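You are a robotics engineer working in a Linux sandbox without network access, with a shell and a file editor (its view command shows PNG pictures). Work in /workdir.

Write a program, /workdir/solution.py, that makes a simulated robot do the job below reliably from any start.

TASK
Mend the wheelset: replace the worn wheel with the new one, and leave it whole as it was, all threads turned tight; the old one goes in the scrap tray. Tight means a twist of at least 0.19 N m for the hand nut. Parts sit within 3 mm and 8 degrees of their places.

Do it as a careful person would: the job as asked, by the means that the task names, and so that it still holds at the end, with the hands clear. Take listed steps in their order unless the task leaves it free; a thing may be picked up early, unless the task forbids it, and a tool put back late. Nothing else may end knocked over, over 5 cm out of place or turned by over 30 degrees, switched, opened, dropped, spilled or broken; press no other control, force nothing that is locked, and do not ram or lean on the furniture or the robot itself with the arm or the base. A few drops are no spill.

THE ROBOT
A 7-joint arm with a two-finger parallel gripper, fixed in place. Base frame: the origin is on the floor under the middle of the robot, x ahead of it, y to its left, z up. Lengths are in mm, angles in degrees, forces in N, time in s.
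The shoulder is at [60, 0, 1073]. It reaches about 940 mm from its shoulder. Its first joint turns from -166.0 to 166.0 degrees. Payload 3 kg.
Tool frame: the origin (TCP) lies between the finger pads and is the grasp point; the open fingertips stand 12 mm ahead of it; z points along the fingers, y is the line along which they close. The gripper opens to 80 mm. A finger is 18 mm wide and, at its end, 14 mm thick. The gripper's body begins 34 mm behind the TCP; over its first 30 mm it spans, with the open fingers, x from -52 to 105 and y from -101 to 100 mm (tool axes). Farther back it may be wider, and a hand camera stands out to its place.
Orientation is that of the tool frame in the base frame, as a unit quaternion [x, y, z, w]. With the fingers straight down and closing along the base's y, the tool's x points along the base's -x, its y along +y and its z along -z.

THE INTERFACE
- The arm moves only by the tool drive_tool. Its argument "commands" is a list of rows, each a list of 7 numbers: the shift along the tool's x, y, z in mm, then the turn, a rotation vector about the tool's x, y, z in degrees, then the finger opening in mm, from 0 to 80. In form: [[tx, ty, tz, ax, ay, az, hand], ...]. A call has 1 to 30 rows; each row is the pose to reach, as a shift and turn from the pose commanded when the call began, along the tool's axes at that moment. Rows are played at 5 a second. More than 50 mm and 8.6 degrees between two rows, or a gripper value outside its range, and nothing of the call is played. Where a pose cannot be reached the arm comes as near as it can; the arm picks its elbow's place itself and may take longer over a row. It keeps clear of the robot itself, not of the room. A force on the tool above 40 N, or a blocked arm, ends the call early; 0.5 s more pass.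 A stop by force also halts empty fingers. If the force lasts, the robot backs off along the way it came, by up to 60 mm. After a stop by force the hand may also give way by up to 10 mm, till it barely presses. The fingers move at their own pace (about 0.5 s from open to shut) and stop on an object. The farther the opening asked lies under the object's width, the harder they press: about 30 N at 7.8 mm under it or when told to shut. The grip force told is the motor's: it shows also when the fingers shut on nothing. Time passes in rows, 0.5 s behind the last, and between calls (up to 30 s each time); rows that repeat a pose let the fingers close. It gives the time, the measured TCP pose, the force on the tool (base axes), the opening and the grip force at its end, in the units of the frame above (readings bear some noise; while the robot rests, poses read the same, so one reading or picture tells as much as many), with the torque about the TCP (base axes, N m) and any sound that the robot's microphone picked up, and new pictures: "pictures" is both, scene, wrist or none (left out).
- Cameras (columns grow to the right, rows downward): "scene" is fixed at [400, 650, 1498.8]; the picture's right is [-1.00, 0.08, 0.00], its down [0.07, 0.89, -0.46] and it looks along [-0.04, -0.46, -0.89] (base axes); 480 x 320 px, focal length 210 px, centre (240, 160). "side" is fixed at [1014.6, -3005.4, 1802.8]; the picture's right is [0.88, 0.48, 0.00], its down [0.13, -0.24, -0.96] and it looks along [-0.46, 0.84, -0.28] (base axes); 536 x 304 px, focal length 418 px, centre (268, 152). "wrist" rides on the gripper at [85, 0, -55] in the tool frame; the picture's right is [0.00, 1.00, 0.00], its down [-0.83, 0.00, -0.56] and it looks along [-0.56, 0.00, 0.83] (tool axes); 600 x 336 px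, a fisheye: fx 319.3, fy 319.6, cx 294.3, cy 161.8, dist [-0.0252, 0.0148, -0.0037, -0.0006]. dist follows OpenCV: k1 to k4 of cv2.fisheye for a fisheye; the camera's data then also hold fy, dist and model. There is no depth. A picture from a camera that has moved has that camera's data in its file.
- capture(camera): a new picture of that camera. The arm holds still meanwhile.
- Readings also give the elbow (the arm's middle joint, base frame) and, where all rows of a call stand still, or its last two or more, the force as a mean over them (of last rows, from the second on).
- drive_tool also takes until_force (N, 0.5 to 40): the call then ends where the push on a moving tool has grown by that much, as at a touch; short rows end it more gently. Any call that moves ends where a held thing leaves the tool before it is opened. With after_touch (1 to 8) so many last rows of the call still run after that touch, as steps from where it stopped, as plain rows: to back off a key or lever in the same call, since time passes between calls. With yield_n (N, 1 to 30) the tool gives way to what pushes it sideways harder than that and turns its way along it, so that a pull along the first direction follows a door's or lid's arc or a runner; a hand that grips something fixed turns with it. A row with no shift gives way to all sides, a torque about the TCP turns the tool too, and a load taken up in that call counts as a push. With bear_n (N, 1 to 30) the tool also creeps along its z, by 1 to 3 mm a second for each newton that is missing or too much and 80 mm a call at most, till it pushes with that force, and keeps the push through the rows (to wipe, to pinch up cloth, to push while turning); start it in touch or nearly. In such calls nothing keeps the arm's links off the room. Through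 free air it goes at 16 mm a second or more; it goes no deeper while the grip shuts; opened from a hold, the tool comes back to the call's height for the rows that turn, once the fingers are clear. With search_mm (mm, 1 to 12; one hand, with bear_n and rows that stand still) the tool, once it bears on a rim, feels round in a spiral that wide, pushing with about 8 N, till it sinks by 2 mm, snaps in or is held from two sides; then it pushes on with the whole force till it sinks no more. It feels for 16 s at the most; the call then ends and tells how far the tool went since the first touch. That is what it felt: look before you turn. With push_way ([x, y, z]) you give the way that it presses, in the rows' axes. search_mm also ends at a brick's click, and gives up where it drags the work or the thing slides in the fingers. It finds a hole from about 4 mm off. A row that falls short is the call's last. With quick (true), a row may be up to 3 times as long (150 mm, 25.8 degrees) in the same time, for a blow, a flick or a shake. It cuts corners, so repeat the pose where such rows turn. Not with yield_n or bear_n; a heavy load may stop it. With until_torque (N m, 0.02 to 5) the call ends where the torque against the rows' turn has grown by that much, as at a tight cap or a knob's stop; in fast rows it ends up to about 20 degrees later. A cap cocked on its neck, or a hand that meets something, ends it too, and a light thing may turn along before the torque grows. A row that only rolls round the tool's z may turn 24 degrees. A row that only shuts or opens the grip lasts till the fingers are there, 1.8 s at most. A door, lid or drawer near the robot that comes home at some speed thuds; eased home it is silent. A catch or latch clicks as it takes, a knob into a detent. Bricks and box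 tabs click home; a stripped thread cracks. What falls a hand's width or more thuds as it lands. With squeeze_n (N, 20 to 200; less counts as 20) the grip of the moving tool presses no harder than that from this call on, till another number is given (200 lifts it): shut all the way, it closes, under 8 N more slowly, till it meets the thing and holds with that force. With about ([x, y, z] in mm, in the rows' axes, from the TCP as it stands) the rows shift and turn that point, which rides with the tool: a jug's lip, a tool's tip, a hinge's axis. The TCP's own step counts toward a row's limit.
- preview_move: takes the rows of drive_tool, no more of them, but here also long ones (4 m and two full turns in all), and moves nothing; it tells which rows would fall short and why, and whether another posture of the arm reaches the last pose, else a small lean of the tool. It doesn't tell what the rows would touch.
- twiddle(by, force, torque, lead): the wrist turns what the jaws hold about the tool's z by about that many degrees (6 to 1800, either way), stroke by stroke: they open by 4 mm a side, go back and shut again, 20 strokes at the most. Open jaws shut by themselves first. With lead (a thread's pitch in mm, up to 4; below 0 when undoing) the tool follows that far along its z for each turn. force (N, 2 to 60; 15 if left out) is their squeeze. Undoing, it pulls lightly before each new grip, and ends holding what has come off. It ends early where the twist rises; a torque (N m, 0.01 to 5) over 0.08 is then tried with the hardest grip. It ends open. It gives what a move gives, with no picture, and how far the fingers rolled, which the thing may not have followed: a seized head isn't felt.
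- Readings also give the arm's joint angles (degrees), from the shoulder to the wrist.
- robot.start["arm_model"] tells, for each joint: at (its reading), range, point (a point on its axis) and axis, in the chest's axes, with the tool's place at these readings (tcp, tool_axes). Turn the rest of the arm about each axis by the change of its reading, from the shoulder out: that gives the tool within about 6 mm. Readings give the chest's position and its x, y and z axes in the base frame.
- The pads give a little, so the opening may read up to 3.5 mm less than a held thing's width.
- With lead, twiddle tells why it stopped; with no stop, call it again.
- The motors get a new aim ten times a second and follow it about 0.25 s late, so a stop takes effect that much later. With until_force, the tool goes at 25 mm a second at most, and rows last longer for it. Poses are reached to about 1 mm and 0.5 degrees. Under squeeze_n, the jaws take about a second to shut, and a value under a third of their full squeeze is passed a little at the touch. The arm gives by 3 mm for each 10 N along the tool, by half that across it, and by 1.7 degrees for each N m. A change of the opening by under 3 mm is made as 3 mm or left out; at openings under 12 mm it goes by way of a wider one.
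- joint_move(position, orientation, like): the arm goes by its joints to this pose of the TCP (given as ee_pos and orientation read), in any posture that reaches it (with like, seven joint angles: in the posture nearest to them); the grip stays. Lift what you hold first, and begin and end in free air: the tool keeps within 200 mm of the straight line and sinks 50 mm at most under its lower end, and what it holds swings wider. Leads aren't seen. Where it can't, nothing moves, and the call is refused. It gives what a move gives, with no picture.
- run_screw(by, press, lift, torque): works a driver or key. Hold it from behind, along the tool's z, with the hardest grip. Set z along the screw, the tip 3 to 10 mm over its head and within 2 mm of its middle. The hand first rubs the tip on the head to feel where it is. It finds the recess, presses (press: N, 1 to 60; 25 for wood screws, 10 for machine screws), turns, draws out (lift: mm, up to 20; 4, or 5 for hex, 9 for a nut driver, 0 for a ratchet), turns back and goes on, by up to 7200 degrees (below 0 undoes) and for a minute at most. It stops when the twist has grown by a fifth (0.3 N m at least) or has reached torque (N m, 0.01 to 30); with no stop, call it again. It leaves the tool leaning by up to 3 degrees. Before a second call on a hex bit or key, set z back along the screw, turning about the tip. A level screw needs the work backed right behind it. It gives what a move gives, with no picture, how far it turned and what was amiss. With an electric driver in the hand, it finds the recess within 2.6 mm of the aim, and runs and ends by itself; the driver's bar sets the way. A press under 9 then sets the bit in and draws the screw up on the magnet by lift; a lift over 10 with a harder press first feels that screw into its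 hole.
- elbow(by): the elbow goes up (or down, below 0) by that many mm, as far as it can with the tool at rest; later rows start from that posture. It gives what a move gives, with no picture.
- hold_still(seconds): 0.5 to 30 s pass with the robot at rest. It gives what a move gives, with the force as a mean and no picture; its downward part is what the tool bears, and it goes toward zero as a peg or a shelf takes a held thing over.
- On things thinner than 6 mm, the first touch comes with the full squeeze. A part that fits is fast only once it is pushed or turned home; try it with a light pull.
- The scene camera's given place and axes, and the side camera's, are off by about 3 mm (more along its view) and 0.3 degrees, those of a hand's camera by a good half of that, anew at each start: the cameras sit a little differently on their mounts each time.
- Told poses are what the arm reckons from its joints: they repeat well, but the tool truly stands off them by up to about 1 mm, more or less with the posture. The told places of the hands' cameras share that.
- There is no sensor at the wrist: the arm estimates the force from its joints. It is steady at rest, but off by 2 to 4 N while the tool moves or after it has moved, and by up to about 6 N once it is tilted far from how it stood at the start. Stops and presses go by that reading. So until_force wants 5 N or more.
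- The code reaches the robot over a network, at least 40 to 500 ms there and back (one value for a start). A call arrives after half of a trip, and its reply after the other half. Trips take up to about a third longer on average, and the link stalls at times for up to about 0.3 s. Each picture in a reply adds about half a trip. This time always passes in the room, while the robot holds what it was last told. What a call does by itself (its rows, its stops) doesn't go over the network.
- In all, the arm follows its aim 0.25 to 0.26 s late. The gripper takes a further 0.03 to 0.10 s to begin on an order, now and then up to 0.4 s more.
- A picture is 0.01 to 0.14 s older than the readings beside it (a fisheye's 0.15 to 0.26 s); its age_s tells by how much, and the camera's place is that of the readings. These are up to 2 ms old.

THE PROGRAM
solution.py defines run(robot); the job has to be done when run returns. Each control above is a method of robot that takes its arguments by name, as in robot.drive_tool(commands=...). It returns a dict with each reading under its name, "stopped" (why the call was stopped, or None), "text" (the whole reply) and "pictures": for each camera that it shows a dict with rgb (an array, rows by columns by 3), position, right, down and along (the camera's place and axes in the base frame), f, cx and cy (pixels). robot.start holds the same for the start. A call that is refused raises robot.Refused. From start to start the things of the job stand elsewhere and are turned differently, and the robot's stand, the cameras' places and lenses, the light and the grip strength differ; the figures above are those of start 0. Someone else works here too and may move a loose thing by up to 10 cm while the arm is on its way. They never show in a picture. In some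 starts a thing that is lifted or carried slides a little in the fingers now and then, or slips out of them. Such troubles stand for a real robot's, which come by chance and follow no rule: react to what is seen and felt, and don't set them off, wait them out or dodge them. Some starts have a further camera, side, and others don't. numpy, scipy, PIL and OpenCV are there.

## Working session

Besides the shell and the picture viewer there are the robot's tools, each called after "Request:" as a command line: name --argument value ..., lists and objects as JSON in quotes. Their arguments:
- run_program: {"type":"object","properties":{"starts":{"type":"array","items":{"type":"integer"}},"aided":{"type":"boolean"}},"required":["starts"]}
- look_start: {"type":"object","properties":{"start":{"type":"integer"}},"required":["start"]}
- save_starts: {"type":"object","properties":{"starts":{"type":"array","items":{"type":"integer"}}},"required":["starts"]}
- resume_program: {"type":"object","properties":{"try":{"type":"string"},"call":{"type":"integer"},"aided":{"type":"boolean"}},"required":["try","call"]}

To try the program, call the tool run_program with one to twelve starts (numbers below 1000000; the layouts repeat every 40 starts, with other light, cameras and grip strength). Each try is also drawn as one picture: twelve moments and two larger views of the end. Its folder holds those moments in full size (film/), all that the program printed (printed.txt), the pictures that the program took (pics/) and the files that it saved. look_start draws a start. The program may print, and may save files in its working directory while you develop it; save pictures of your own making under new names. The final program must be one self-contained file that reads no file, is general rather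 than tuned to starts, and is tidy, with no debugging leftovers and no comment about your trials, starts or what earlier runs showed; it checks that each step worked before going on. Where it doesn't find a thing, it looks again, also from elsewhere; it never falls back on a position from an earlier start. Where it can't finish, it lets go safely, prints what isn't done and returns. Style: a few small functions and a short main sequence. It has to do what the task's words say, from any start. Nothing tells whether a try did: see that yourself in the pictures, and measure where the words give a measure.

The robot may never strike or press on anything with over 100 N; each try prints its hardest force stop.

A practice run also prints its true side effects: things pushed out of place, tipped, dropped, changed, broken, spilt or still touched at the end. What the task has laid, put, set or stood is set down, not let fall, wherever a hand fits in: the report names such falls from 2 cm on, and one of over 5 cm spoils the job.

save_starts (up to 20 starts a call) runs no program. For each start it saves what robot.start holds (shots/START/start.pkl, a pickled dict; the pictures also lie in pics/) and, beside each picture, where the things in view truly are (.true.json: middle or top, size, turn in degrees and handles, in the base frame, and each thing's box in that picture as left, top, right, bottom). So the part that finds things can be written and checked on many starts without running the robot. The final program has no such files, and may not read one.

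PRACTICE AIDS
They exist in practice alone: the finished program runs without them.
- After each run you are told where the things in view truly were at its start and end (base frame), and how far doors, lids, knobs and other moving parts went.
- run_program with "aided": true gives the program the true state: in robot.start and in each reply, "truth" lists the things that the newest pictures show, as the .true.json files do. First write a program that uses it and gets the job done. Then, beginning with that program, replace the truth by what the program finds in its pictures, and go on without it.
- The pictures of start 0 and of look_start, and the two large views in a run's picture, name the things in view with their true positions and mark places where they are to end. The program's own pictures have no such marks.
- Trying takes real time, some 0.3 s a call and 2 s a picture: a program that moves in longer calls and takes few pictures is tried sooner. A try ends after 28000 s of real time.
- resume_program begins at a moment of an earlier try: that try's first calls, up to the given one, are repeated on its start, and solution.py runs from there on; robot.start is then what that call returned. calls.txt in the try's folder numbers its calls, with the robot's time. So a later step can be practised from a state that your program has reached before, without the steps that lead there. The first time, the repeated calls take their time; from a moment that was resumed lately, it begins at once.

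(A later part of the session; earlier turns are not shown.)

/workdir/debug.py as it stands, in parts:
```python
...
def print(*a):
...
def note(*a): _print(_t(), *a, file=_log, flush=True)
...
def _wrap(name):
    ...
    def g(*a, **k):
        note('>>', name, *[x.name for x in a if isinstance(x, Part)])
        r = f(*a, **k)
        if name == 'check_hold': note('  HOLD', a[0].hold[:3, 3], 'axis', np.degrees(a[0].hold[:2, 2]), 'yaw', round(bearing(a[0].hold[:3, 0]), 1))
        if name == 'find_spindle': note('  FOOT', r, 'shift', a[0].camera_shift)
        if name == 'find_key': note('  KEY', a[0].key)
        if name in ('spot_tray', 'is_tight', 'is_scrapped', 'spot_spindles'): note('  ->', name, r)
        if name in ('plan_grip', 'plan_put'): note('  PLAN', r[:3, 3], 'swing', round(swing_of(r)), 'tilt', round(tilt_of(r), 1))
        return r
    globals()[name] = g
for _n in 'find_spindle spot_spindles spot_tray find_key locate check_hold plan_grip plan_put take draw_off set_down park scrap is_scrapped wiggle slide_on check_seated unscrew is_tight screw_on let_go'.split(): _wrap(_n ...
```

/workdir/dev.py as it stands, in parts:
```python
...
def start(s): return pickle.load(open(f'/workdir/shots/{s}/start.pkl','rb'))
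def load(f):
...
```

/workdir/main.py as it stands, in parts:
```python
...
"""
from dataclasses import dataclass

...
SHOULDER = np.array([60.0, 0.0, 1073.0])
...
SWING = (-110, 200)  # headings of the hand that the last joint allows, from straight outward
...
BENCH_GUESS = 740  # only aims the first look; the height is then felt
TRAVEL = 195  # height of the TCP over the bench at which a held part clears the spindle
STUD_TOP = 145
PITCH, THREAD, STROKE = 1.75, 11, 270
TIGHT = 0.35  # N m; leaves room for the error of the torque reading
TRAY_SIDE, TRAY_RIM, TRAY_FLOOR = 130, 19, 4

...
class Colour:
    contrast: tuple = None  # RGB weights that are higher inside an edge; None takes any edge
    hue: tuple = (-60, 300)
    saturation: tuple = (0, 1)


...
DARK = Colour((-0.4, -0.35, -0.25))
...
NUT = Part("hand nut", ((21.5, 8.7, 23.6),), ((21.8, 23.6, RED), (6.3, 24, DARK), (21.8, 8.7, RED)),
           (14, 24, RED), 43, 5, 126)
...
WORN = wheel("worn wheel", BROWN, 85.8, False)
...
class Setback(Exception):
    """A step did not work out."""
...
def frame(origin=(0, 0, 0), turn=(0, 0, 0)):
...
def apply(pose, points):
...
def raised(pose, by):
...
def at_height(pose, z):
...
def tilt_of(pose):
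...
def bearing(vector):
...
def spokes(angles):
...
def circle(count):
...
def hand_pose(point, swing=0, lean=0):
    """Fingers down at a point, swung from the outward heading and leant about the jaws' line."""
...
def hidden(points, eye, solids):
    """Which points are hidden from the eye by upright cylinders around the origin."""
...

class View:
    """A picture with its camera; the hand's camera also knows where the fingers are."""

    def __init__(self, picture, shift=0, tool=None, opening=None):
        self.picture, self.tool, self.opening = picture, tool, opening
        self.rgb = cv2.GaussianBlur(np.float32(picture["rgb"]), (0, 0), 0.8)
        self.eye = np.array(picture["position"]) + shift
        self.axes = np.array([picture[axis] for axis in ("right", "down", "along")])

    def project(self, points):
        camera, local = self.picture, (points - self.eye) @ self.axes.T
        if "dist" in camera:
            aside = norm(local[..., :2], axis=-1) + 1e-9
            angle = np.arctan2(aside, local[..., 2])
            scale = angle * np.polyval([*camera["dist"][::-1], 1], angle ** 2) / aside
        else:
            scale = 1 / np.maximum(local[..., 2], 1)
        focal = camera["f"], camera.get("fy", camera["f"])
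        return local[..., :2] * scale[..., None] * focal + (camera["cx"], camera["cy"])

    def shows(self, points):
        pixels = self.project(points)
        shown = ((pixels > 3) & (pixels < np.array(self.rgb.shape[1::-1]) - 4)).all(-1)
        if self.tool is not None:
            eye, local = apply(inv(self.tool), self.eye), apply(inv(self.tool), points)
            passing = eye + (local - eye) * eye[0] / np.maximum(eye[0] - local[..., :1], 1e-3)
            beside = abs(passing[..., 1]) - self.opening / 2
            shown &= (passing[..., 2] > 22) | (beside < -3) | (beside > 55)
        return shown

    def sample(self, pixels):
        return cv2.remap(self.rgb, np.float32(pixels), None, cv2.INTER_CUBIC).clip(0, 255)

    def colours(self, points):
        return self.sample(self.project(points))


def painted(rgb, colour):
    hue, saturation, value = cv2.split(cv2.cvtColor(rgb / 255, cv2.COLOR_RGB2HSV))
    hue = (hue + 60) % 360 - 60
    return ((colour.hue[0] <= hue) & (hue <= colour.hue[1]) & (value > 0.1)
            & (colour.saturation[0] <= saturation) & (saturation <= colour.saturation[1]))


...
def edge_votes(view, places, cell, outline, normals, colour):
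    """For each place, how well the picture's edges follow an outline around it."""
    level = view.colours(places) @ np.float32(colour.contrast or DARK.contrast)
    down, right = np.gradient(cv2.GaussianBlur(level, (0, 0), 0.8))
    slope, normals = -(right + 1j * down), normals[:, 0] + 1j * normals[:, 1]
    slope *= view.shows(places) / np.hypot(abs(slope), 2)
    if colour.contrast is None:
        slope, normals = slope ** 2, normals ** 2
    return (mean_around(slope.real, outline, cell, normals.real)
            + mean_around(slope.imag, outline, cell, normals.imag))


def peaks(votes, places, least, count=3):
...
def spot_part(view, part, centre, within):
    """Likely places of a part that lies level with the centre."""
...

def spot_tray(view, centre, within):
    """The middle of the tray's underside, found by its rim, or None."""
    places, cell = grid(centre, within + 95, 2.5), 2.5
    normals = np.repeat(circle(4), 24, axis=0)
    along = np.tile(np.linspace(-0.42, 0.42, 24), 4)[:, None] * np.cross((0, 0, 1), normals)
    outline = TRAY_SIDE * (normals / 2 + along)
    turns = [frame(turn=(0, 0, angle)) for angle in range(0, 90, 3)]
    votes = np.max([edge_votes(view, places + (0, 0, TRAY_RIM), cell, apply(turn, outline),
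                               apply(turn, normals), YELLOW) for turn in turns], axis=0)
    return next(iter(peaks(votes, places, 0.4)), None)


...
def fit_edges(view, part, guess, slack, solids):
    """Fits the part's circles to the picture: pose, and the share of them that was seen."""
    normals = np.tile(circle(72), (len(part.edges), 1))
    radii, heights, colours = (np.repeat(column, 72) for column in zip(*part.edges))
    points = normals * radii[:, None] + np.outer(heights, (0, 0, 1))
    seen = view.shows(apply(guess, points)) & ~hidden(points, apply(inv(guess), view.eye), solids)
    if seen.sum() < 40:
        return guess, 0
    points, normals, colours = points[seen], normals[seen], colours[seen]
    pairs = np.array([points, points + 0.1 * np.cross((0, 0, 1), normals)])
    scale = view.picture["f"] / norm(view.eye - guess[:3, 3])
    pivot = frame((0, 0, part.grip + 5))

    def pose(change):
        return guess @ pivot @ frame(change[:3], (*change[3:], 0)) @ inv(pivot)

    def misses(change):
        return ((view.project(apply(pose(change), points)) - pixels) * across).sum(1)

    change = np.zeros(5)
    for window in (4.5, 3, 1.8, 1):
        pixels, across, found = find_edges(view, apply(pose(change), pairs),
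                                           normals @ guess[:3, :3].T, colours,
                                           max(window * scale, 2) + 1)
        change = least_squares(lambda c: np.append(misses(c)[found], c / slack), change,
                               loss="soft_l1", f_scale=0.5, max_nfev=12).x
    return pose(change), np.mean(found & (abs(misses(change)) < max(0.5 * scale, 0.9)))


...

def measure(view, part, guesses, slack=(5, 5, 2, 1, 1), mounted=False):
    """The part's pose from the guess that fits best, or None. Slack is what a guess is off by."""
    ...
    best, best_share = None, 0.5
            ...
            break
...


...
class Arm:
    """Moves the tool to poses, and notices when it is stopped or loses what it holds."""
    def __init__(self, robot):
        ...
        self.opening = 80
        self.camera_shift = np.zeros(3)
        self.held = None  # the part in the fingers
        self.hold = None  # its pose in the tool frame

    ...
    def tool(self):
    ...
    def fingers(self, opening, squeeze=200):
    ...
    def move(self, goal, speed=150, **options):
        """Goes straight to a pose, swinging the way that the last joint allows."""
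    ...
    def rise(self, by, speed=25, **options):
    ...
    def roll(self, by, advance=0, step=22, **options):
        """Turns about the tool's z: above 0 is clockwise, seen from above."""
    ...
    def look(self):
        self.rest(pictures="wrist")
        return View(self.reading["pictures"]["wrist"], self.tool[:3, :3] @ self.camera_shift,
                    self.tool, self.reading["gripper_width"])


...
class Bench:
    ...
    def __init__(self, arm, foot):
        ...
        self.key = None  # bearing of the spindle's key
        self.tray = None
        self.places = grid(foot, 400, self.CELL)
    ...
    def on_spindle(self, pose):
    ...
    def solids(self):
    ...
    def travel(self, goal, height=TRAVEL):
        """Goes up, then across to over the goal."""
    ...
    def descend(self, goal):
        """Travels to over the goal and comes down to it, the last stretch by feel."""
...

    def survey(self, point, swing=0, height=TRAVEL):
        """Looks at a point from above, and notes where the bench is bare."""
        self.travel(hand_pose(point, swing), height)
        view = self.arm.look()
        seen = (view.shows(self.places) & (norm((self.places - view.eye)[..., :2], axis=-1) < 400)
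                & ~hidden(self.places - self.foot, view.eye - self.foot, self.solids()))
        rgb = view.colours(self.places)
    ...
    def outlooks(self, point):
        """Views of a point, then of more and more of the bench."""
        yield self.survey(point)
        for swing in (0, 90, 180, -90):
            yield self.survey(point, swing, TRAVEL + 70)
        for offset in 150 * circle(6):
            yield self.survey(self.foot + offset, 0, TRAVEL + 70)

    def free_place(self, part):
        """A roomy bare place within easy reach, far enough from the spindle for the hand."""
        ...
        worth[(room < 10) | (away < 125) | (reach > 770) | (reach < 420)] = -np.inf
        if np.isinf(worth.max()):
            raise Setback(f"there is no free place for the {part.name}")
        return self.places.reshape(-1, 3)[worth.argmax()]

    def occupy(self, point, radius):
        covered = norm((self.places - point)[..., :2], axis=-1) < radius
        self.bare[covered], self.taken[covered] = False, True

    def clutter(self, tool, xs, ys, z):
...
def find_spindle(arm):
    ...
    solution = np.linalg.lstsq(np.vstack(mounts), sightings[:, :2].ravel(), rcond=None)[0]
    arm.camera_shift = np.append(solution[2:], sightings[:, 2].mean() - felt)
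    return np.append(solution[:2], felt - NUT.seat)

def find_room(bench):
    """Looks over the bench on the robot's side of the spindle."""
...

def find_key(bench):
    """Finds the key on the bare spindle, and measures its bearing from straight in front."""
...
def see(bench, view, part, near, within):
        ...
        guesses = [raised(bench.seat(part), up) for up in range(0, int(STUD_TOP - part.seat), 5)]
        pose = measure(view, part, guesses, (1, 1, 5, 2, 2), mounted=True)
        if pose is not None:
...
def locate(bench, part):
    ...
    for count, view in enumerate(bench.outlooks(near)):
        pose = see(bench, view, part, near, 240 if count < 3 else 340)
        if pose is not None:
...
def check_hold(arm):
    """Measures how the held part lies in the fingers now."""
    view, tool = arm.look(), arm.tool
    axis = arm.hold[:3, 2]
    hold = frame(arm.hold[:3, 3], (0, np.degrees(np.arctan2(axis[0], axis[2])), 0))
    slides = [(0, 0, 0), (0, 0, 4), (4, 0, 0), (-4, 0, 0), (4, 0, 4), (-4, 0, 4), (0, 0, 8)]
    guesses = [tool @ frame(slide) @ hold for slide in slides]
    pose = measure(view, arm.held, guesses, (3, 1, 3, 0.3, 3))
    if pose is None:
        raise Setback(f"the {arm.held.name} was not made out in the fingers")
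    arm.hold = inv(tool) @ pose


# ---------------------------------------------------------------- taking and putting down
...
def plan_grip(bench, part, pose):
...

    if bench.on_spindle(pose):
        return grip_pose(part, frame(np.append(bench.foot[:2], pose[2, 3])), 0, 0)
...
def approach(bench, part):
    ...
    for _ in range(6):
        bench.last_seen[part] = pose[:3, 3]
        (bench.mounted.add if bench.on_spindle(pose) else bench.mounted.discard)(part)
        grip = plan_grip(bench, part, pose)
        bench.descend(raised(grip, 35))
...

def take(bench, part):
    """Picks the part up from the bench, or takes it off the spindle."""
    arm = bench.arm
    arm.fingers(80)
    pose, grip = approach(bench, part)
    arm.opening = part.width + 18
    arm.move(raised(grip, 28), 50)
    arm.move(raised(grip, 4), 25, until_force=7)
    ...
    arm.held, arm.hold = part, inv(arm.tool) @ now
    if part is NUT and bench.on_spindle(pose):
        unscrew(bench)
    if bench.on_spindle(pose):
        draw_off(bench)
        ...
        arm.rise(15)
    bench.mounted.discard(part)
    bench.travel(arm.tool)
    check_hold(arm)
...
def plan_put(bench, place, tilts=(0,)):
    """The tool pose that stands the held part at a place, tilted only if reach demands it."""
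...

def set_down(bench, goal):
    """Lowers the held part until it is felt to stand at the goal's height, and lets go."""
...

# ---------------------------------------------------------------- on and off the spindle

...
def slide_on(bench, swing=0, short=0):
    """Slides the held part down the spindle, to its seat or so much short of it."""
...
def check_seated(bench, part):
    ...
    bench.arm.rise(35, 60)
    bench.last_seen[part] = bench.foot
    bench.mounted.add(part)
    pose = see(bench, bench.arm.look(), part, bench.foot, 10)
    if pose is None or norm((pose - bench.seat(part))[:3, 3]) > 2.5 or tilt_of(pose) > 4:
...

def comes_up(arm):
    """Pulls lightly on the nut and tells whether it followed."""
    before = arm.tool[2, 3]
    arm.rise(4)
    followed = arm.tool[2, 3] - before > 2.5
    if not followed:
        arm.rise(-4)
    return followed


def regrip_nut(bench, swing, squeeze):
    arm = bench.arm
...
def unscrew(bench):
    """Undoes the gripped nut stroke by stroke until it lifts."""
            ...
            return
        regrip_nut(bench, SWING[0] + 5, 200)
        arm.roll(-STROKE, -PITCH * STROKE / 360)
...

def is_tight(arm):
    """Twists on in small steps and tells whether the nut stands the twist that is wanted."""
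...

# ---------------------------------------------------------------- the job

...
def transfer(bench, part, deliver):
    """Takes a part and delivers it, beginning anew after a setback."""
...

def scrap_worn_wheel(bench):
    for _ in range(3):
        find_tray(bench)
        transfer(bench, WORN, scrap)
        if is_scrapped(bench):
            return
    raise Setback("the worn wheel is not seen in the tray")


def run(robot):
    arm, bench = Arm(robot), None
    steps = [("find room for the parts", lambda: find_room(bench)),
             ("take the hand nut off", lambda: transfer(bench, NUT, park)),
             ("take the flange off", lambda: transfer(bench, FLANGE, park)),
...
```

```bash
cd /workdir && cp main.py main_v1.py && cat > /tmp/ed.py <<'E'
import re
s=open('/workdir/main.py').read()
def rep(a,b,n=1):
    global s
    assert s.count(a)>=1, a
    assert n==0 or s.count(a)==n, (s.count(a),a)
    s=s.replace(a,b)
def between(a,b,new):
    global s
    i=s.index(a); j=s.index(b,i)
    s=s[:i]+new+s[j:]

between('class View:','    def project(self, points):','''def camera_pose(picture):
    pose = frame(picture["position"])
    pose[:3, :3] = np.transpose([picture[axis] for axis in ("right", "down", "along")])
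    return pose


class View:
    """A picture with its camera; the hand's camera also knows what the hand hides."""

    def __init__(self, picture, arm=None):
        self.picture, self.arm = picture, copy(arm)
        self.rgb = cv2.GaussianBlur(np.float32(picture["rgb"]), (0, 0), 0.8)
        camera = arm.tool @ arm.camera if arm else camera_pose(picture)
        self.eye, self.axes = camera[:3, 3], camera[:3, :3]

''')
rep('(points - self.eye) @ self.axes.T','(points - self.eye) @ self.axes')
between('    def shows(self, points):','    def sample(self, pixels):','''    def shows(self, points):
        arm, pixels = self.arm, self.project(points)
        shown = ((pixels > 3) & (pixels < np.array(self.rgb.shape[1::-1]) - 4)).all(-1)
        if arm:
            eye, local = arm.camera[:3, 3], apply(inv(arm.tool), points)
            passing = eye + (local - eye) * eye[0] / np.maximum(eye[0] - local[..., :1], 1e-3)
            beside = abs(passing[..., 1]) - arm.reading["gripper_width"] / 2
            shown &= (passing[..., 2] > 22) | (beside < -3) | (beside > 55)
        return shown

    def shows_bench(self, points):
        arm, shown = self.arm, self.shows(points)
        if arm and arm.held:
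            to_part = inv(arm.tool @ arm.hold)
            shown &= ~hidden(apply(to_part, points), apply(to_part, self.eye),
                             np.add(arm.held.solids, (3, -3, 3)))
        return shown

''')
rep('from dataclasses import dataclass','from copy import copy\nfrom dataclasses import dataclass')
rep('''    level = view.colours(places) @ np.float32(colour.contrast or DARK.contrast)
''','''    rgb = view.colours(places)
    level = rgb @ np.float32(colour.contrast or DARK.contrast)
    coloured = cv2.dilate(np.uint8(painted(rgb, colour)), np.ones((5, 5)))
''')
rep('slope *= view.shows(places) / np.hypot(abs(slope), 2)','slope *= coloured * view.shows_bench(places) / np.hypot(abs(slope), 2)')
rep('''    change = np.zeros(5)
''','''    def errors(change):
        return np.append(0.3 * np.arcsinh(2 * misses(change)[found]), change / slack)

    change = np.zeros(5)
''')
rep('''        change = least_squares(lambda c: np.append(misses(c)[found], c / slack), change,
                               loss="soft_l1", f_scale=0.5, max_nfev=12).x
''','''        change = least_squares(errors, change, max_nfev=15).x
''')
rep('''        self.camera_shift = np.zeros(3)
''','''        self.camera = inv(self.tool) @ camera_pose(robot.start["pictures"]["wrist"])
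''')
rep('''        return View(self.reading["pictures"]["wrist"], self.tool[:3, :3] @ self.camera_shift,
                    self.tool, self.reading["gripper_width"])
''','''        return View(self.reading["pictures"]["wrist"], self)
''')
rep('arm.camera_shift = np.append(solution[2:], sightings[:, 2].mean() - felt)','arm.camera[:3, 3] += np.append(solution[2:], sightings[:, 2].mean() - felt)')
open('/workdir/main.py','w').write(s)
E
python3 /tmp/ed.py && cat > /tmp/edlib.py <<'E'
s=open('/workdir/main.py').read()
def rep(a,b,n=1):
    global s
    assert s.count(a)>=1, a
    assert n==0 or s.count(a)==n, (s.count(a),a)
    s=s.replace(a,b)
def between(a,b,new):
    global s
    i=s.index(a); j=s.index(b,i)
    s=s[:i]+new+s[j:]
def save(): open('/workdir/main.py','w').write(s)
E
cat > /tmp/t.py <<'E'
import sys; sys.path.insert(0,'/workdir')
from dev import *
import main as M
class R: pass
for s in range(40):
    r=R(); r.start=start(s); a=M.Arm(r); p=r.start['pictures']['wrist']
    print(s,a.camera[:3,3],a.camera[:3,2]*100,p['f'],p.get('dist'),p['rgb'].shape,r.start['orientation'])
E
python3 /tmp/t.py
```

```text
0 [ 84.2  -0.6 -54.7] [-56.23   0.1   82.7 ] 319.3 [-0.03  0.01 -0.   -0.  ] (336, 600, 3) [0.0, 1.0, 0.0, 0.0]
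1 [ 84.31   0.59 -54.73] [-56.31  -0.01  82.64] 319.3 [-0.03  0.01 -0.   -0.  ] (336, 600, 3) [0.0, 1.0, -0.001, -0.001]
2 [ 85.7   0.7 -54.8] [-56.18  -0.02  82.73] 319.3 [-0.03  0.01 -0.   -0.  ] (336, 600, 3) [0.0, 1.0, 0.0, 0.0]
3 [ 85.59  -0.91 -54.97] [-56.26  -0.    82.67] 319.3 [-0.03  0.01 -0.   -0.  ] (336, 600, 3) [0.0, 1.0, -0.001, 0.001]
4 [ 85.7    0.89 -54.8 ] [-56.12   0.12  82.77] 319.3 [-0.03  0.01 -0.   -0.  ] (336, 600, 3) [0.0, 1.0, -0.001, 0.0]
5 [ 84.8   1.1 -54.6] [-56.3   -0.02  82.65] 319.3 [-0.03  0.01 -0.   -0.  ] (336, 600, 3) [0.0, 1.0, 0.0, 0.0]
6 [ 84.1   -0.94 -54.7 ] [-56.23  -0.05  82.69] 319.3 [-0.03  0.01 -0.   -0.  ] (336, 600, 3) [-0.001, 1.0, -0.001, 0.0]
7 [ 84.8  -0.9 -54.7] [-56.3    0.14  82.64] 319.3 [-0.03  0.01 -0.   -0.  ] (336, 600, 3) [0.0, 1.0, 0.0, 0.0]
8 [ 86.1  -0.3 -54.6] [-56.08  -0.03  82.79] 319.3 [-0.03  0.01 -0.   -0.  ] (336, 600, 3) [0.0, 1.0, 0.0, 0.0]
9 [ 84.01  -1.03 -54.63] [-56.18  -0.04  82.73] 319.3 [-0.03  0.01 -0.   -0.  ] (336, 600, 3) [0.002, 1.0, 0.001, -0.001]
10 [ 84.9   1.1 -54.9] [-56.35  -0.01  82.61] 319.3 [-0.03  0.01 -0.   -0.  ] (336, 600, 3) [0.0, 1.0, 0.0, 0.0]
11 [ 86.1   -0.03 -54.9 ] [-56.27  -0.01  82.66] 319.3 [-0.03  0.01 -0.   -0.  ] (336, 600, 3) [-0.001, 1.0, 0.0, 0.0]
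12 [ 85.2   0.9 -55. ] [-56.25   0.12  82.68] 319.3 [-0.03  0.01 -0.   -0.  ] (336, 600, 3) [0.0, 1.0, 0.0, 0.0]
13 [ 85.7    0.53 -54.9 ] [-56.2    0.02  82.71] 319.3 [-0.03  0.01 -0.   -0.  ] (336, 600, 3) [0.001, 1.0, 0.0, 0.0]
14 [ 85.6  -1.  -54.9] [-56.21  -0.06  82.71] 319.3 [-0.03  0.01 -0.   -0.  ] (336, 600, 3) [0.0, 1.0, 0.0, 0.0]
15 [ 85.59   0.6  -54.77] [-56.27  -0.03  82.66] 319.3 [-0.03  0.01 -0.   -0.  ] (336, 600, 3) [0.0, 1.0, 0.0, 0.001]
16 [ 86.2  -0.7 -54.7] [-56.13  -0.03  82.77] 319.3 [-0.03  0.01 -0.   -0.  ] (336, 600, 3) [0.0, 1.0, 0.0, 0.0]
17 [ 85.3   -0.84 -54.7 ] [-56.17  -0.03  82.72] 319.3 [-0.03  0.01 -0.   -0.  ] (336, 600, 3) [-0.001, 1.0, -0.001, 0.0]
18 [ 84.9   1.4 -54.8] [-56.18  -0.12  82.72] 319.3 [-0.03  0.01 -0.   -0.  ] (336, 600, 3) [0.0, 1.0, 0.0, 0.0]
19 [ 85.41   1.1  -55.03] [-56.46   0.04  82.54] 319.3 [-0.03  0.01 -0.   -0.  ] (336, 600, 3) [0.0, 1.0, 0.0, -0.001]
20 [ 85.9   -0.47 -54.8 ] [-56.32   0.04  82.64] 319.3 [-0.03  0.01 -0.   -0.  ] (336, 600, 3) [-0.002, 1.0, -0.001, 0.0]
21 [ 84.6  -0.7 -54.8] [-56.25  -0.01  82.68] 319.3 [-0.03  0.01 -0.   -0.  ] (336, 600, 3) [0.0, 1.0, 0.0, 0.0]
22 [ 84.    0.8 -54.8] [-56.29  -0.02  82.66] 319.3 [-0.03  0.01 -0.   -0.  ] (336, 600, 3) [0.0, 1.0, 0.0, 0.0]
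23 [ 85.3    0.83 -54.7 ] [-56.26   0.21  82.68] 319.3 [-0.03  0.01 -0.   -0.  ] (336, 600, 3) [0.001, 1.0, 0.0, 0.0]
24 [ 85.5   -1.33 -54.7 ] [-56.07   0.05  82.81] 319.3 [-0.03  0.01 -0.   -0.  ] (336, 600, 3) [-0.001, 1.0, 0.0, 0.0]
25 [ 86.2   0.4 -54.9] [-56.09  -0.12  82.78] 319.3 [-0.03  0.01 -0.   -0.  ] (336, 600, 3) [0.0, 1.0, 0.0, 0.0]
26 [ 85.11   1.1  -54.63] [-56.22   0.02  82.71] 319.3 [-0.03  0.01 -0.   -0.  ] (336, 600, 3) [0.0, 1.0, 0.0, -0.001]
27 [ 85.2  -0.6 -54.8] [-56.2   -0.25  82.71] 319.3 [-0.03  0.01 -0.   -0.  ] (336, 600, 3) [0.0, 1.0, 0.0, 0.0]
28 [ 84.1    0.11 -54.5 ] [-56.42  -0.14  82.56] 319.3 [-0.03  0.01 -0.   -0.  ] (336, 600, 3) [0.0, 1.0, 0.001, 0.0]
29 [ 85.    -1.37 -54.6 ] [-56.13   0.21  82.76] 319.3 [-0.03  0.01 -0.   -0.  ] (336, 600, 3) [0.001, 1.0, 0.0, 0.0]
30 [ 84.1  -0.4 -54.8] [-56.12  -0.03  82.77] 319.3 [-0.03  0.01 -0.   -0.  ] (336, 600, 3) [0.0, 1.0, 0.0, 0.0]
31 [ 84.31  -0.57 -54.53] [-56.26  -0.08  82.68] 319.3 [-0.03  0.01 -0.   -0.  ] (336, 600, 3) [0.001, 1.0, 0.0, -0.001]
32 [ 84.9   -0.81 -54.9 ] [-56.17   0.04  82.73] 319.3 [-0.03  0.01 -0.   -0.  ] (336, 600, 3) [0.0, 1.0, -0.001, 0.0]
33 [ 84.3   0.9 -54.7] [-56.31   0.01  82.64] 319.3 [-0.03  0.01 -0.   -0.  ] (336, 600, 3) [0.0, 1.0, 0.0, 0.0]
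34 [ 85.6   0.9 -54.7] [-56.25  -0.07  82.68] 319.3 [-0.03  0.01 -0.   -0.  ] (336, 600, 3) [0.0, 1.0, 0.0, 0.0]
35 [ 84.1  -0.6 -54.8] [-56.18  -0.07  82.73] 319.3 [-0.03  0.01 -0.   -0.  ] (336, 600, 3) [0.0, 1.0, 0.0, 0.0]
36 [ 85.6    1.03 -54.9 ] [-56.12  -0.11  82.77] 319.3 [-0.03  0.01 -0.   -0.  ] (336, 600, 3) [0.001, 1.0, 0.0, 0.0]
37 [ 84.7    1.27 -54.6 ] [-56.38  -0.14  82.59] 319.3 [-0.03  0.01 -0.   -0.  ] (336, 600, 3) [-0.001, 1.0, 0.0, 0.0]
38 [ 84.31  -1.   -54.63] [-56.43  -0.02  82.57] 319.3 [-0.03  0.01 -0.   -0.  ] (336, 600, 3) [0.0, 1.0, 0.0, -0.001]
39 [ 85.7   -1.07 -54.7 ] [-56.25   0.21  82.67] 319.3 [-0.03  0.01 -0.   -0.  ] (336, 600, 3) [0.001, 1.0, 0.0, 0.0]
```

```bash
cd /workdir && cat > /tmp/ed.py <<'E'
exec(open('/tmp/edlib.py').read())
rep('''TRAVEL = 195  # height of the TCP over the bench at which a held part clears the spindle
''','''TRAVEL = 195  # height of the TCP over the bench at which a held part clears the spindle
OUTLOOK = 265  # and the one from which the bench is looked over
''')
rep('''TIGHT = 0.35  # N m; leaves room for the error of the torque reading
''','''STROKE_START = 180  # swing at which a tightening stroke begins
SNUG, TIGHT = 0.35, 0.42  # N m; these leave room for the error of the torque reading
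''')
rep('return next(iter(peaks(votes, places, 0.4)), None)','return next(iter(peaks(votes, places, 0.25)), None)')
rep('slack=(5, 5, 2, 1, 1), mounted=False','slack=(5, 5, 1.5, 0.5, 0.5), mounted=False')
rep('(1, 1, 5, 2, 2), mounted=True','(1, 1, 4, 0.7, 0.7), mounted=True')
rep('(3, 1, 3, 0.3, 3))','(3, 0.3, 3, 0.2, 3))')
rep('''    def survey(self, point, swing=0, height=TRAVEL):
        """Looks at a point from above, and notes where the bench is bare."""
        self.travel(hand_pose(point, swing), height)
        view = self.arm.look()
        seen = (view.shows(self.places) & (norm((self.places - view.eye)[..., :2], axis=-1) < 400)
''','''    def survey(self, point, swing=0):
        """Looks at a point from above, and notes where the bench is bare."""
        self.travel(hand_pose(point, swing) @ frame((0 if self.arm.held else 70, 0, 0)), OUTLOOK)
        view = self.arm.look()
        seen = (view.shows_bench(self.places)
                & (norm((self.places - view.eye)[..., :2], axis=-1) < 400)
''')
between('        yield self.survey(point)\n','    def free_place','''        for swing in (0, 90, 180, -90):
            yield self.survey(point, swing)
        for offset in 170 * circle(6):
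            yield self.survey(self.foot + offset)

''')
rep('''    def occupy(self, point, radius):
        covered = norm((self.places - point)[..., :2], axis=-1) < radius
        self.bare[covered], self.taken[covered] = False, True
''','''    def note(self, part, point, there):
        """Notes that a part has come to lie at a point, or has been taken from it."""
        self.last_seen[part] = point
        if self.on_spindle(frame(point)):
            self.mounted = self.mounted | {part} if there else self.mounted - {part}
        else:
            self.mounted = self.mounted - {part}
            covered = norm((self.places - point)[..., :2], axis=-1) < part.solids[0][0] + 5
            self.bare[covered], self.taken[covered] = not there, there
''')
between('def find_room(bench):','def find_key','''def find_room(bench, part):
    """A place to put a part down, seen to be free just now."""
    inward = bearing(SHOULDER - bench.foot)
    for aside in (0, -50, 50, -100, 100):
        hope = bench.free_place(part)
        bench.survey(bench.foot + 170 * spokes(inward + aside) if hope is None else hope)
        place = bench.free_place(part)
        if place is not None and norm((place - bench.arm.tool[:3, 3])[:2]) < 150:
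            return place
    raise Setback(f"there is no free place for the {part.name}")


def find_tray(bench):
    """Finds the scrap tray, and gives the view that shows it."""
    for view in bench.outlooks(bench.tray):
        tray = spot_tray(view, bench.foot, 330)
        if tray is not None:
            bench.tray = tray
            return view
    raise Setback("the scrap tray was not found")


''')
rep('''        if np.isinf(worth.max()):
            raise Setback(f"there is no free place for the {part.name}")
        return self.places.reshape(-1, 3)[worth.argmax()]
''','''        return None if np.isinf(worth.max()) else self.places.reshape(-1, 3)[worth.argmax()]
''')
rep('self.tray = None','self.tray = foot')
rep('240 if count < 3 else 340','240 if count < 4 else 340')
rep('''    """Measures how the held part lies in the fingers now."""''','''    """Measures how the held part lies in the fingers now, and gives the view."""''')
rep('''    arm.hold = inv(tool) @ pose
''','''    arm.hold = inv(tool) @ pose
    return view
''')
rep('''    hold = frame(arm.hold[:3, 3], (0''','''    hold = frame(arm.hold[:3, 3] * (1, 0, 1), (0''')
rep('''        bench.last_seen[part] = pose[:3, 3]
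        (bench.mounted.add if bench.on_spindle(pose) else bench.mounted.discard)(part)
''','''        bench.note(part, pose[:3, 3], there=True)
''')
rep('''    if part is NUT and bench.on_spindle(pose):
        unscrew(bench)
    if bench.on_spindle(pose):''','''    if bench.on_spindle(pose):''')
rep('''    bench.mounted.discard(part)
    bench.travel''','''    bench.note(part, now[:3, 3], there=False)
    bench.travel''')
rep('''    arm = bench.arm
    for _ in range(4):
        if not arm.rise(bench''','''    arm = bench.arm
    if arm.held is NUT:
        unscrew(bench)
    for _ in range(4):
        if not arm.rise(bench''')
between('def set_down(bench, goal):','# ---------------------------------------------------------------- on and off','''def set_down(bench, place):
    """Lowers the held part onto the place, and lets go if it is felt to stand there."""
    arm, part = bench.arm, bench.arm.held
    pose = arm.tool @ arm.hold
    dip = part.solids[0][0] * np.sin(np.radians(tilt_of(pose)))
    goal = frame(place - pose[:3, 3] + (0, 0, dip)) @ arm.tool
    arm.move(at_height(goal, arm.tool[2, 3]), 50)
    if not arm.move(raised(goal, 8), 25, until_force=7):
        arm.move(raised(goal, -9), 10, until_force=7)
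    stands = -dip - 5 < arm.tool[2, 3] - goal[2, 3] < 6
    if stands:
        arm.fingers(part.width + 18)
        bench.note(part, place, there=True)
    arm.rise(30, 60)
    return stands


def park(bench):
    """Puts the held part on a free place of the bench."""
    part = bench.arm.held
    for _ in range(3):
        place = find_room(bench, part)
        bench.descend(raised(plan_put(bench, place), 35))
        check_hold(bench.arm)
        if set_down(bench, place):
            return
    raise Setback(f"the {part.name} did not come to stand on the bench")


def scrap(bench):
    """Lays the held wheel in the tray."""
    for _ in range(4):
        find_tray(bench)
        floor = bench.tray + (0, 0, TRAY_FLOOR)
        bench.descend(raised(plan_put(bench, floor, range(0, 21, 2)), 35))
        tray = spot_tray(check_hold(bench.arm), bench.tray, 110)
        if (tray is None or norm(tray - bench.tray) < 12) and set_down(bench, floor):
            return
    raise Setback("the worn wheel did not come to lie in the tray")


def is_scrapped(bench):
    view = find_tray(bench)
    return bool(spot_part(view, WORN, bench.tray + (0, 0, TRAY_FLOOR), 18))


''')
rep('''    bench.last_seen[part] = bench.foot
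    bench.mounted.add(part)
''','''    bench.note(part, bench.foot, there=True)
''')
between('def comes_up(arm):','def regrip_nut','''def comes_up(arm):
    """Pulls lightly on the nut and tells whether it followed."""
    before = arm.tool[2, 3]
    arm.rise(5.5)
    followed = arm.tool[2, 3] - before > 2
    if not followed:
        arm.rise(-5.5)
    return followed


''')
rep('regrip_nut(bench, SWING[0] + 5, 200)','regrip_nut(bench, STROKE_START - STROKE, 200)')
between('def is_tight(arm):','# ---------------------------------------------------------------- the job','''def screw_stroke(arm):
    """Turns the gripped nut down by a stroke, and tells whether it met resistance."""
    arm.rise(-1.2)
    return arm.roll(STROKE, PITCH * STROKE / 360, 12, until_torque=SNUG)


def tighten(arm):
    """Twists on in small steps, and tells whether the nut stands the twist that is wanted."""
    arm.fingers(NUT.width + 14)
    idle = max(arm.reading["wrist_torque"][2], 0)
    arm.fingers(0)
    for _ in range(14):
        arm.roll(1.5)
        if arm.reading["wrist_torque"][2] - idle > TIGHT:
            return True
    return False


def screw_on(bench):
    """Starts the held nut on its thread and turns it tight; a light grip limits the twist."""
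    arm = bench.arm
    slide_on(bench, STROKE_START, THREAD)
    seated = arm.tool[2, 3] - THREAD
    screw_stroke(arm)
    if comes_up(arm):
        raise Setback("the hand nut did not take its thread")
    for _ in range(16):
        regrip_nut(bench, STROKE_START, 22)
        if screw_stroke(arm) and arm.tool[2, 3] < seated + 6 and tighten(arm):
            return check_seated(bench, NUT)
    raise Setback("the hand nut does not turn tight")


''')
rep('''            take(bench, part)
            return deliver(bench)
        except Setback as setback:
''','''            if not bench.arm.held:
                take(bench, part)
            return deliver(bench)
        except Setback as setback:
''')
between('def scrap_worn_wheel','def run(robot)','''def scrap_worn_wheel(bench):
    for _ in range(4):
        if is_scrapped(bench):
            return
        transfer(bench, WORN, scrap)
    raise Setback("the worn wheel is not seen in the tray")


''')
rep('''[("find room for the parts", lambda: find_room(bench)),
             ("take the hand nut off"''','''[("take the hand nut off"''')
save()
d=open('/workdir/debug.py').read()
d=d.replace("a[0].camera_shift","a[0].camera[:3,3]").replace("'is_tight', ","'tighten', 'set_down', 'find_room', ").replace("is_tight screw_on","tighten find_room screw_on")
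d+='''
import pickle as _pk
_look = Arm.look
_views = []
def look(self):
    v = _look(self)
    _views.append(dict(clock=self.reading['clock'], ee_pos=self.reading['ee_pos'], orientation=self.reading['orientation'], gripper_width=self.reading['gripper_width'], camera=self.camera.copy(), held=self.held and self.held.name, hold=self.hold, truth=self.reading.get('truth'), position=v.picture['position']))
    _pk.dump(_views, open('views.pkl', 'wb')); note('  VIEW', len(_views) - 1)
    return v
Arm.look = look
'''
open('/workdir/debug.py','w').write(d)
E
python3 /tmp/ed.py && cat > /tmp/t.py <<'E'
import sys; sys.path.insert(0,'/workdir')
from dev import *
import main as M, re
from scipy.spatial.transform import Rotation as Ro
class R: pass
r=R(); r.start=start(0); a=M.Arm(r)
L=[l for l in open('/workdir/runs/011_start0/log.txt') if "'pictures'" in l]
F=sorted(f for f in glob.glob('/workdir/runs/011_start0/pics/*_wrist.png'))[1:]
a.camera[:3,3]=[85-1.14,-0.83,-55-1.16]
for l,f in zip(L,F):
    p=load(f); e=np.array(eval(re.search(r' p (\[.*?\])',l).group(1))); w=float(re.search(r' w (\S+)',l).group(1))
    Rm=np.array([p['right'],p['down'],p['along']]).T@a.camera[:3,:3].T
    a.reading=dict(ee_pos=e,orientation=Ro.from_matrix(Rm).as_quat(),gripper_width=w)
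    a.held=M.WORN if 44.5<w<46 else None; a.hold=M.frame((0,0,29),(0,180,0))
    v=M.View(p,a)
    _p=M.peaks
    def pk(votes,*x,**k):
        global mx; mx=votes.max(); return _p(votes,*x,**k)
    M.peaks=pk
    t=M.spot_tray(v,np.array([575,448,740.6]),330); M.peaks=_p
    print(f[-13:-10],e,w,t,round(mx,2))
E
python3 /tmp/t.py
```

```text
002 [ 530.6  405.1 1059.8] 79.9 [717.5 368.  740.6] 1.0
005 [574.3 446.7 951.6] 79.9 [717.5 368.  740.6] 1.0
007 [574.9 447.1 909.3] 79.9 [717.5 368.  740.6] 0.99
015 [574.9 447.8 886.7] 79.9 [712.5 368.  740.6] 0.47
017 [573.6 447.2 886.7] 79.9 None 0.21
020 [575.4 447.1 886.7] 79.9 [717.5 365.5 740.6] 0.53
022 [573.9 448.  886.9] 79.9 [740.  388.  740.6] 0.32
026 [ 345.4  443.4 1025.1] 79.9 [720.  363.  740.6] 0.85
029 [ 539.1  220.1 1025.4] 79.9 [717.5 368.  740.6] 0.99
032 [576.1 447.1 935.1] 79.9 [717.5 368.  740.6] 1.0
036 [575.7 447.3 918.7] 79.9 [717.5 368.  740.6] 1.0
037 [575.7 447.3 918.8] 79.9 [717.5 368.  740.6] 1.0
041 [575.9 447.6 887.7] 61.1 [712.5 368.  740.6] 0.81
128 [575.7 447.7 935.7] 43.6 [712.5 368.  740.6] 0.45
141 [576.2 447.5 935.1] 79.9 [717.5 368.  740.6] 1.0
144 [576.1 446.9 900.1] 79.9 [715.  368.  740.6] 0.99
145 [576.1 446.9 900.1] 79.9 [715.  368.  740.6] 0.99
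149 [575.8 446.9 870.2] 71.9 [717.5 363.  740.6] 0.66
155 [575.3 448.4 935.9] 53.1 [717.5 368.  740.6] 1.0
167 [575.9 447.1 936.2] 71.9 [717.5 368.  740.6] 1.0
170 [575.9 447.1 936.2] 79.9 [717.5 368.  740.6] 1.0
174 [575.7 447.5 892.4] 79.9 [715.  365.5 740.6] 0.91
175 [575.7 447.5 892.3] 79.9 [715.  365.5 740.6] 0.91
178 [575.8 447.  859.5] 64.0 [717.5 365.5 740.6] 0.64
185 [576.1 446.6 935.9] 45.2 [717.5 365.5 740.6] 0.68
189 [717.3 367.7 802.9] 45.2 [717.5 368.  740.6] 0.49
195 [724.7 375.4 803.7] 45.2 [727.5 378.  740.6] 0.51
200 [717.5 367.9 803. ] 45.2 [717.5 368.  740.6] 0.5
216 [435.7 530.8 935.5] 78.2 [722.5 358.  740.6] 0.41
220 [436.5 529.8 804.5] 78.2 None 0.17
221 [436.6 529.8 804.5] 78.2 None 0.18
225 [436.8 531.1 935.7] 78.2 [725.  358.  740.6] 0.4
227 [ 436.4  529.7 1005.8] 78.2 [717.5 368.  740.6] 0.93
229 [ 436.7  530.4 1005.9] 78.2 [562.5 590.5 740.6] 0.27
234 [353.2 489.6 806.3] 78.2 None 0.22
235 [353.2 489.6 806.3] 78.2 None 0.22
238 [355.7 490.1 774. ] 63.0 None 0.24
244 [355.4 491.3 935.8] 45.5 [652.5 738.  740.6] 0.29
249 [726.4 376.5 801.8] 45.5 [727.5 378.  740.6] 0.5
266 [582.8 228.2 935.3] 78.5 [717.5 365.5 740.6] 0.86
270 [582.5 227.7 804.4] 78.5 [695.  350.5 740.6] 0.31
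271 [582.5 227.7 804.4] 78.5 [697.5 353.  740.6] 0.31
275 [581.7 227.3 772.7] 63.7 [717.5 373.  740.6] 0.26
281 [581.6 227.1 935.5] 45.2 [715.  365.5 740.6] 0.39
285 [730.7 380.5 807.5] 45.2 [725.  378.  740.6] 0.48
304 [463.8 524.7 935.4] 78.9 [722.5 368.  740.6] 0.56
308 [464.3 525.8 804.1] 78.9 [685.  695.5 740.6] 0.28
309 [464.3 525.8 804.1] 78.9 [685.  695.5 740.6] 0.28
312 [464.9 525.9 773.7] 64.0 None 0.25
323 [464.4 525.5 935.4] 79.9 [722.5 368.  740.6] 0.52
327 [465.  528.4 803.5] 79.9 [685.  695.5 740.6] 0.27
328 [465.  528.4 803.5] 79.9 [685.  695.5 740.6] 0.27
331 [465.1 529.  772.8] 63.7 None 0.24
338 [465.2 528.1 936.2] 45.5 [562.5 590.5 740.6] 0.26
342 [730.8 379.1 802.1] 45.5 [717.5 370.5 740.6] 0.45
347 [717.8 372.9 802.9] 45.5 [720.  368.  740.6] 0.49
355 [721.3 370.4 935.6] 79.9 [720.  370.5 740.6] 0.84
359 [722.9 367.8 808.5] 79.9 [717.5 370.5 740.6] 0.85
360 [722.9 367.8 808.5] 79.9 [717.5 370.5 740.6] 0.85
363 [722.7 367.9 777.5] 64.0 [717.5 370.5 740.6] 0.63
370 [722.1 367.6 936. ] 45.5 [732.5 380.5 740.6] 0.42
374 [721.  370.5 803. ] 45.5 [720.  368.  740.6] 0.5
379 [727.9 378.5 803.7] 45.5 [730.  380.5 740.6] 0.48
387 [728.6 377.7 934.7] 63.7 [720.  370.5 740.6] 0.76
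391 [575.2 447.7 910.5] 63.7 [717.5 370.5 740.6] 0.99
393 [575.9 447.7 910.5] 63.7 [717.5 370.5 740.6] 0.99
397 [575.1 447.2 935.5] 79.5 [717.5 370.5 740.6] 0.99
401 [546.6 619.4 803.8] 79.5 [577.5 638.  740.6] 0.29
402 [546.6 619.4 803.7] 79.5 [575.  635.5 740.6] 0.29
405 [545.8 619.2 772.2] 63.7 None 0.24
411 [545.5 619.7 935.5] 45.5 [725.  378.  740.6] 0.49
415 [575.9 446.6 921.9] 45.5 [945.  555.5 740.6] 0.4
421 [575.5 446.5 884.2] 79.9 [615.  395.5 740.6] 0.48
425 [416.7 420.4 935.5] 79.9 [712.5 365.5 740.6] 0.63
429 [419.6 422.9 782.5] 79.9 None 0.13
430 [419.6 422.9 782.5] 79.9 None 0.13
434 [418.  419.2 756.5] 71.6 None 0.0
440 [418.2 419.6 935.8] 51.2 [717.5 370.5 740.6] 0.35
443 [576.2 448.6 906. ] 51.2 [717.5 370.5 740.6] 0.99
456 [575.5 449.3 901.5] 79.9 [717.5 370.5 740.6] 0.99
461 [520.9 297.4 936.2] 79.9 [717.5 370.5 740.6] 0.94
465 [523.4 296.7 792.4] 79.9 None 0.09
466 [523.4 296.8 792.3] 79.9 None 0.09
469 [521.8 296.5 761.6] 61.1 None 0.0
475 [522.6 296.9 935.6] 43.6 [710.  368.  740.6] 0.3
478 [575.1 446.9 910. ] 43.6 [715.  368.  740.6] 0.57
548 [575.3 448.1 915.8] 79.9 [527.5 433.  740.6] 0.46
```

```bash
cd /workdir && cat > /tmp/ed.py <<'E'
exec(open('/tmp/edlib.py').read())
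rep('''    level = rgb @ np.float32(colour.contrast or DARK.contrast)
    coloured = cv2.dilate(np.uint8(painted(rgb, colour)), np.ones((5, 5)))
''','''    level = np.float32(30 * painted(rgb, colour)) if colour.hue else -rgb.mean(-1)
''')
rep('slope *= coloured * view','slope *= view')
rep('hue: tuple = (-60, 300)','hue: tuple = None')
rep('''    hue = (hue + 60) % 360 - 60
    return ((colour.hue[0] <= hue) & (hue <= colour.hue[1]) & (value > 0.1)
''','''    first, last = colour.hue or (0, 360)
    return (((hue - first) % 360 <= last - first) & (value > 0.1)
''')
rep('def spot_tray(view, centre, within):','def spot_tray(view, centre, within, least):')
rep('found by its rim, or None."""','if at least that share of its rim shows, or None."""')
rep('peaks(votes, places, 0.25)','peaks(votes, places, least)')
rep('spot_tray(view, bench.foot, 330)','spot_tray(view, bench.foot, 330, 0.5)')
rep('bench.tray, 110)','bench.tray, 110, 0.3)')
save()
E
python3 /tmp/ed.py && sed -i 's/,330)/,330,0.25)/' /tmp/t.py && python3 /tmp/t.py | grep -v None
```

```text
002 [ 530.6  405.1 1059.8] 79.9 [717.5 368.  740.6] 0.94
005 [574.3 446.7 951.6] 79.9 [715.  370.5 740.6] 0.93
007 [574.9 447.1 909.3] 79.9 [715.  370.5 740.6] 0.91
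015 [574.9 447.8 886.7] 79.9 [715.  370.5 740.6] 0.45
020 [575.4 447.1 886.7] 79.9 [717.5 368.  740.6] 0.48
022 [573.9 448.  886.9] 79.9 [717.5 373.  740.6] 0.28
026 [ 345.4  443.4 1025.1] 79.9 [717.5 365.5 740.6] 0.64
029 [ 539.1  220.1 1025.4] 79.9 [717.5 368.  740.6] 0.86
032 [576.1 447.1 935.1] 79.9 [715.  370.5 740.6] 0.94
036 [575.7 447.3 918.7] 79.9 [715.  370.5 740.6] 0.92
037 [575.7 447.3 918.8] 79.9 [715.  370.5 740.6] 0.91
041 [575.9 447.6 887.7] 61.1 [712.5 368.  740.6] 0.73
128 [575.7 447.7 935.7] 43.6 [712.5 368.  740.6] 0.44
141 [576.2 447.5 935.1] 79.9 [715.  370.5 740.6] 0.93
144 [576.1 446.9 900.1] 79.9 [715.  370.5 740.6] 0.91
145 [576.1 446.9 900.1] 79.9 [715.  370.5 740.6] 0.91
149 [575.8 446.9 870.2] 71.9 [715.  365.5 740.6] 0.58
155 [575.3 448.4 935.9] 53.1 [715.  370.5 740.6] 0.92
167 [575.9 447.1 936.2] 71.9 [715.  370.5 740.6] 0.93
170 [575.9 447.1 936.2] 79.9 [715.  370.5 740.6] 0.93
174 [575.7 447.5 892.4] 79.9 [715.  368.  740.6] 0.76
175 [575.7 447.5 892.3] 79.9 [712.5 368.  740.6] 0.76
178 [575.8 447.  859.5] 64.0 [715.  368.  740.6] 0.53
185 [576.1 446.6 935.9] 45.2 [715.  368.  740.6] 0.64
189 [717.3 367.7 802.9] 45.2 [720.  368.  740.6] 0.49
195 [724.7 375.4 803.7] 45.2 [720.  370.5 740.6] 0.47
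200 [717.5 367.9 803. ] 45.2 [717.5 368.  740.6] 0.49
216 [435.7 530.8 935.5] 78.2 [727.5 360.5 740.6] 0.36
225 [436.8 531.1 935.7] 78.2 [725.  358.  740.6] 0.36
227 [ 436.4  529.7 1005.8] 78.2 [715.  368.  740.6] 0.84
244 [355.4 491.3 935.8] 45.5 [657.5 738.  740.6] 0.27
249 [726.4 376.5 801.8] 45.5 [720.  368.  740.6] 0.47
266 [582.8 228.2 935.3] 78.5 [717.5 365.5 740.6] 0.73
270 [582.5 227.7 804.4] 78.5 [695.  348.  740.6] 0.28
271 [582.5 227.7 804.4] 78.5 [697.5 350.5 740.6] 0.28
281 [581.6 227.1 935.5] 45.2 [720.  370.5 740.6] 0.33
285 [730.7 380.5 807.5] 45.2 [717.5 368.  740.6] 0.44
304 [463.8 524.7 935.4] 78.9 [722.5 365.5 740.6] 0.49
308 [464.3 525.8 804.1] 78.9 [682.5 693.  740.6] 0.26
323 [464.4 525.5 935.4] 79.9 [722.5 363.  740.6] 0.46
327 [465.  528.4 803.5] 79.9 [682.5 693.  740.6] 0.25
328 [465.  528.4 803.5] 79.9 [682.5 693.  740.6] 0.25
342 [730.8 379.1 802.1] 45.5 [717.5 370.5 740.6] 0.44
347 [717.8 372.9 802.9] 45.5 [717.5 370.5 740.6] 0.49
355 [721.3 370.4 935.6] 79.9 [720.  370.5 740.6] 0.83
359 [722.9 367.8 808.5] 79.9 [720.  370.5 740.6] 0.86
360 [722.9 367.8 808.5] 79.9 [720.  370.5 740.6] 0.86
363 [722.7 367.9 777.5] 64.0 [717.5 370.5 740.6] 0.62
370 [722.1 367.6 936. ] 45.5 [720.  370.5 740.6] 0.41
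374 [721.  370.5 803. ] 45.5 [720.  368.  740.6] 0.5
379 [727.9 378.5 803.7] 45.5 [720.  368.  740.6] 0.46
387 [728.6 377.7 934.7] 63.7 [720.  370.5 740.6] 0.75
391 [575.2 447.7 910.5] 63.7 [717.5 370.5 740.6] 0.88
393 [575.9 447.7 910.5] 63.7 [717.5 370.5 740.6] 0.9
397 [575.1 447.2 935.5] 79.5 [717.5 370.5 740.6] 0.94
411 [545.5 619.7 935.5] 45.5 [720.  368.  740.6] 0.39
415 [575.9 446.6 921.9] 45.5 [940.  553.  740.6] 0.36
421 [575.5 446.5 884.2] 79.9 [737.5 383.  740.6] 0.42
425 [416.7 420.4 935.5] 79.9 [715.  365.5 740.6] 0.44
440 [418.2 419.6 935.8] 51.2 [722.5 370.5 740.6] 0.3
443 [576.2 448.6 906. ] 51.2 [715.  370.5 740.6] 0.87
456 [575.5 449.3 901.5] 79.9 [715.  370.5 740.6] 0.91
461 [520.9 297.4 936.2] 79.9 [717.5 370.5 740.6] 0.8
475 [522.6 296.9 935.6] 43.6 [645.  288.  740.6] 0.26
478 [575.1 446.9 910. ] 43.6 [715.  370.5 740.6] 0.54
548 [575.3 448.1 915.8] 79.9 [715.  370.5 740.6] 0.39
```

```bash
cd /workdir && cat main.py debug.py > solution.py && python3 -c "import ast;ast.parse(open('solution.py').read())"
```

```text
(no output)
```

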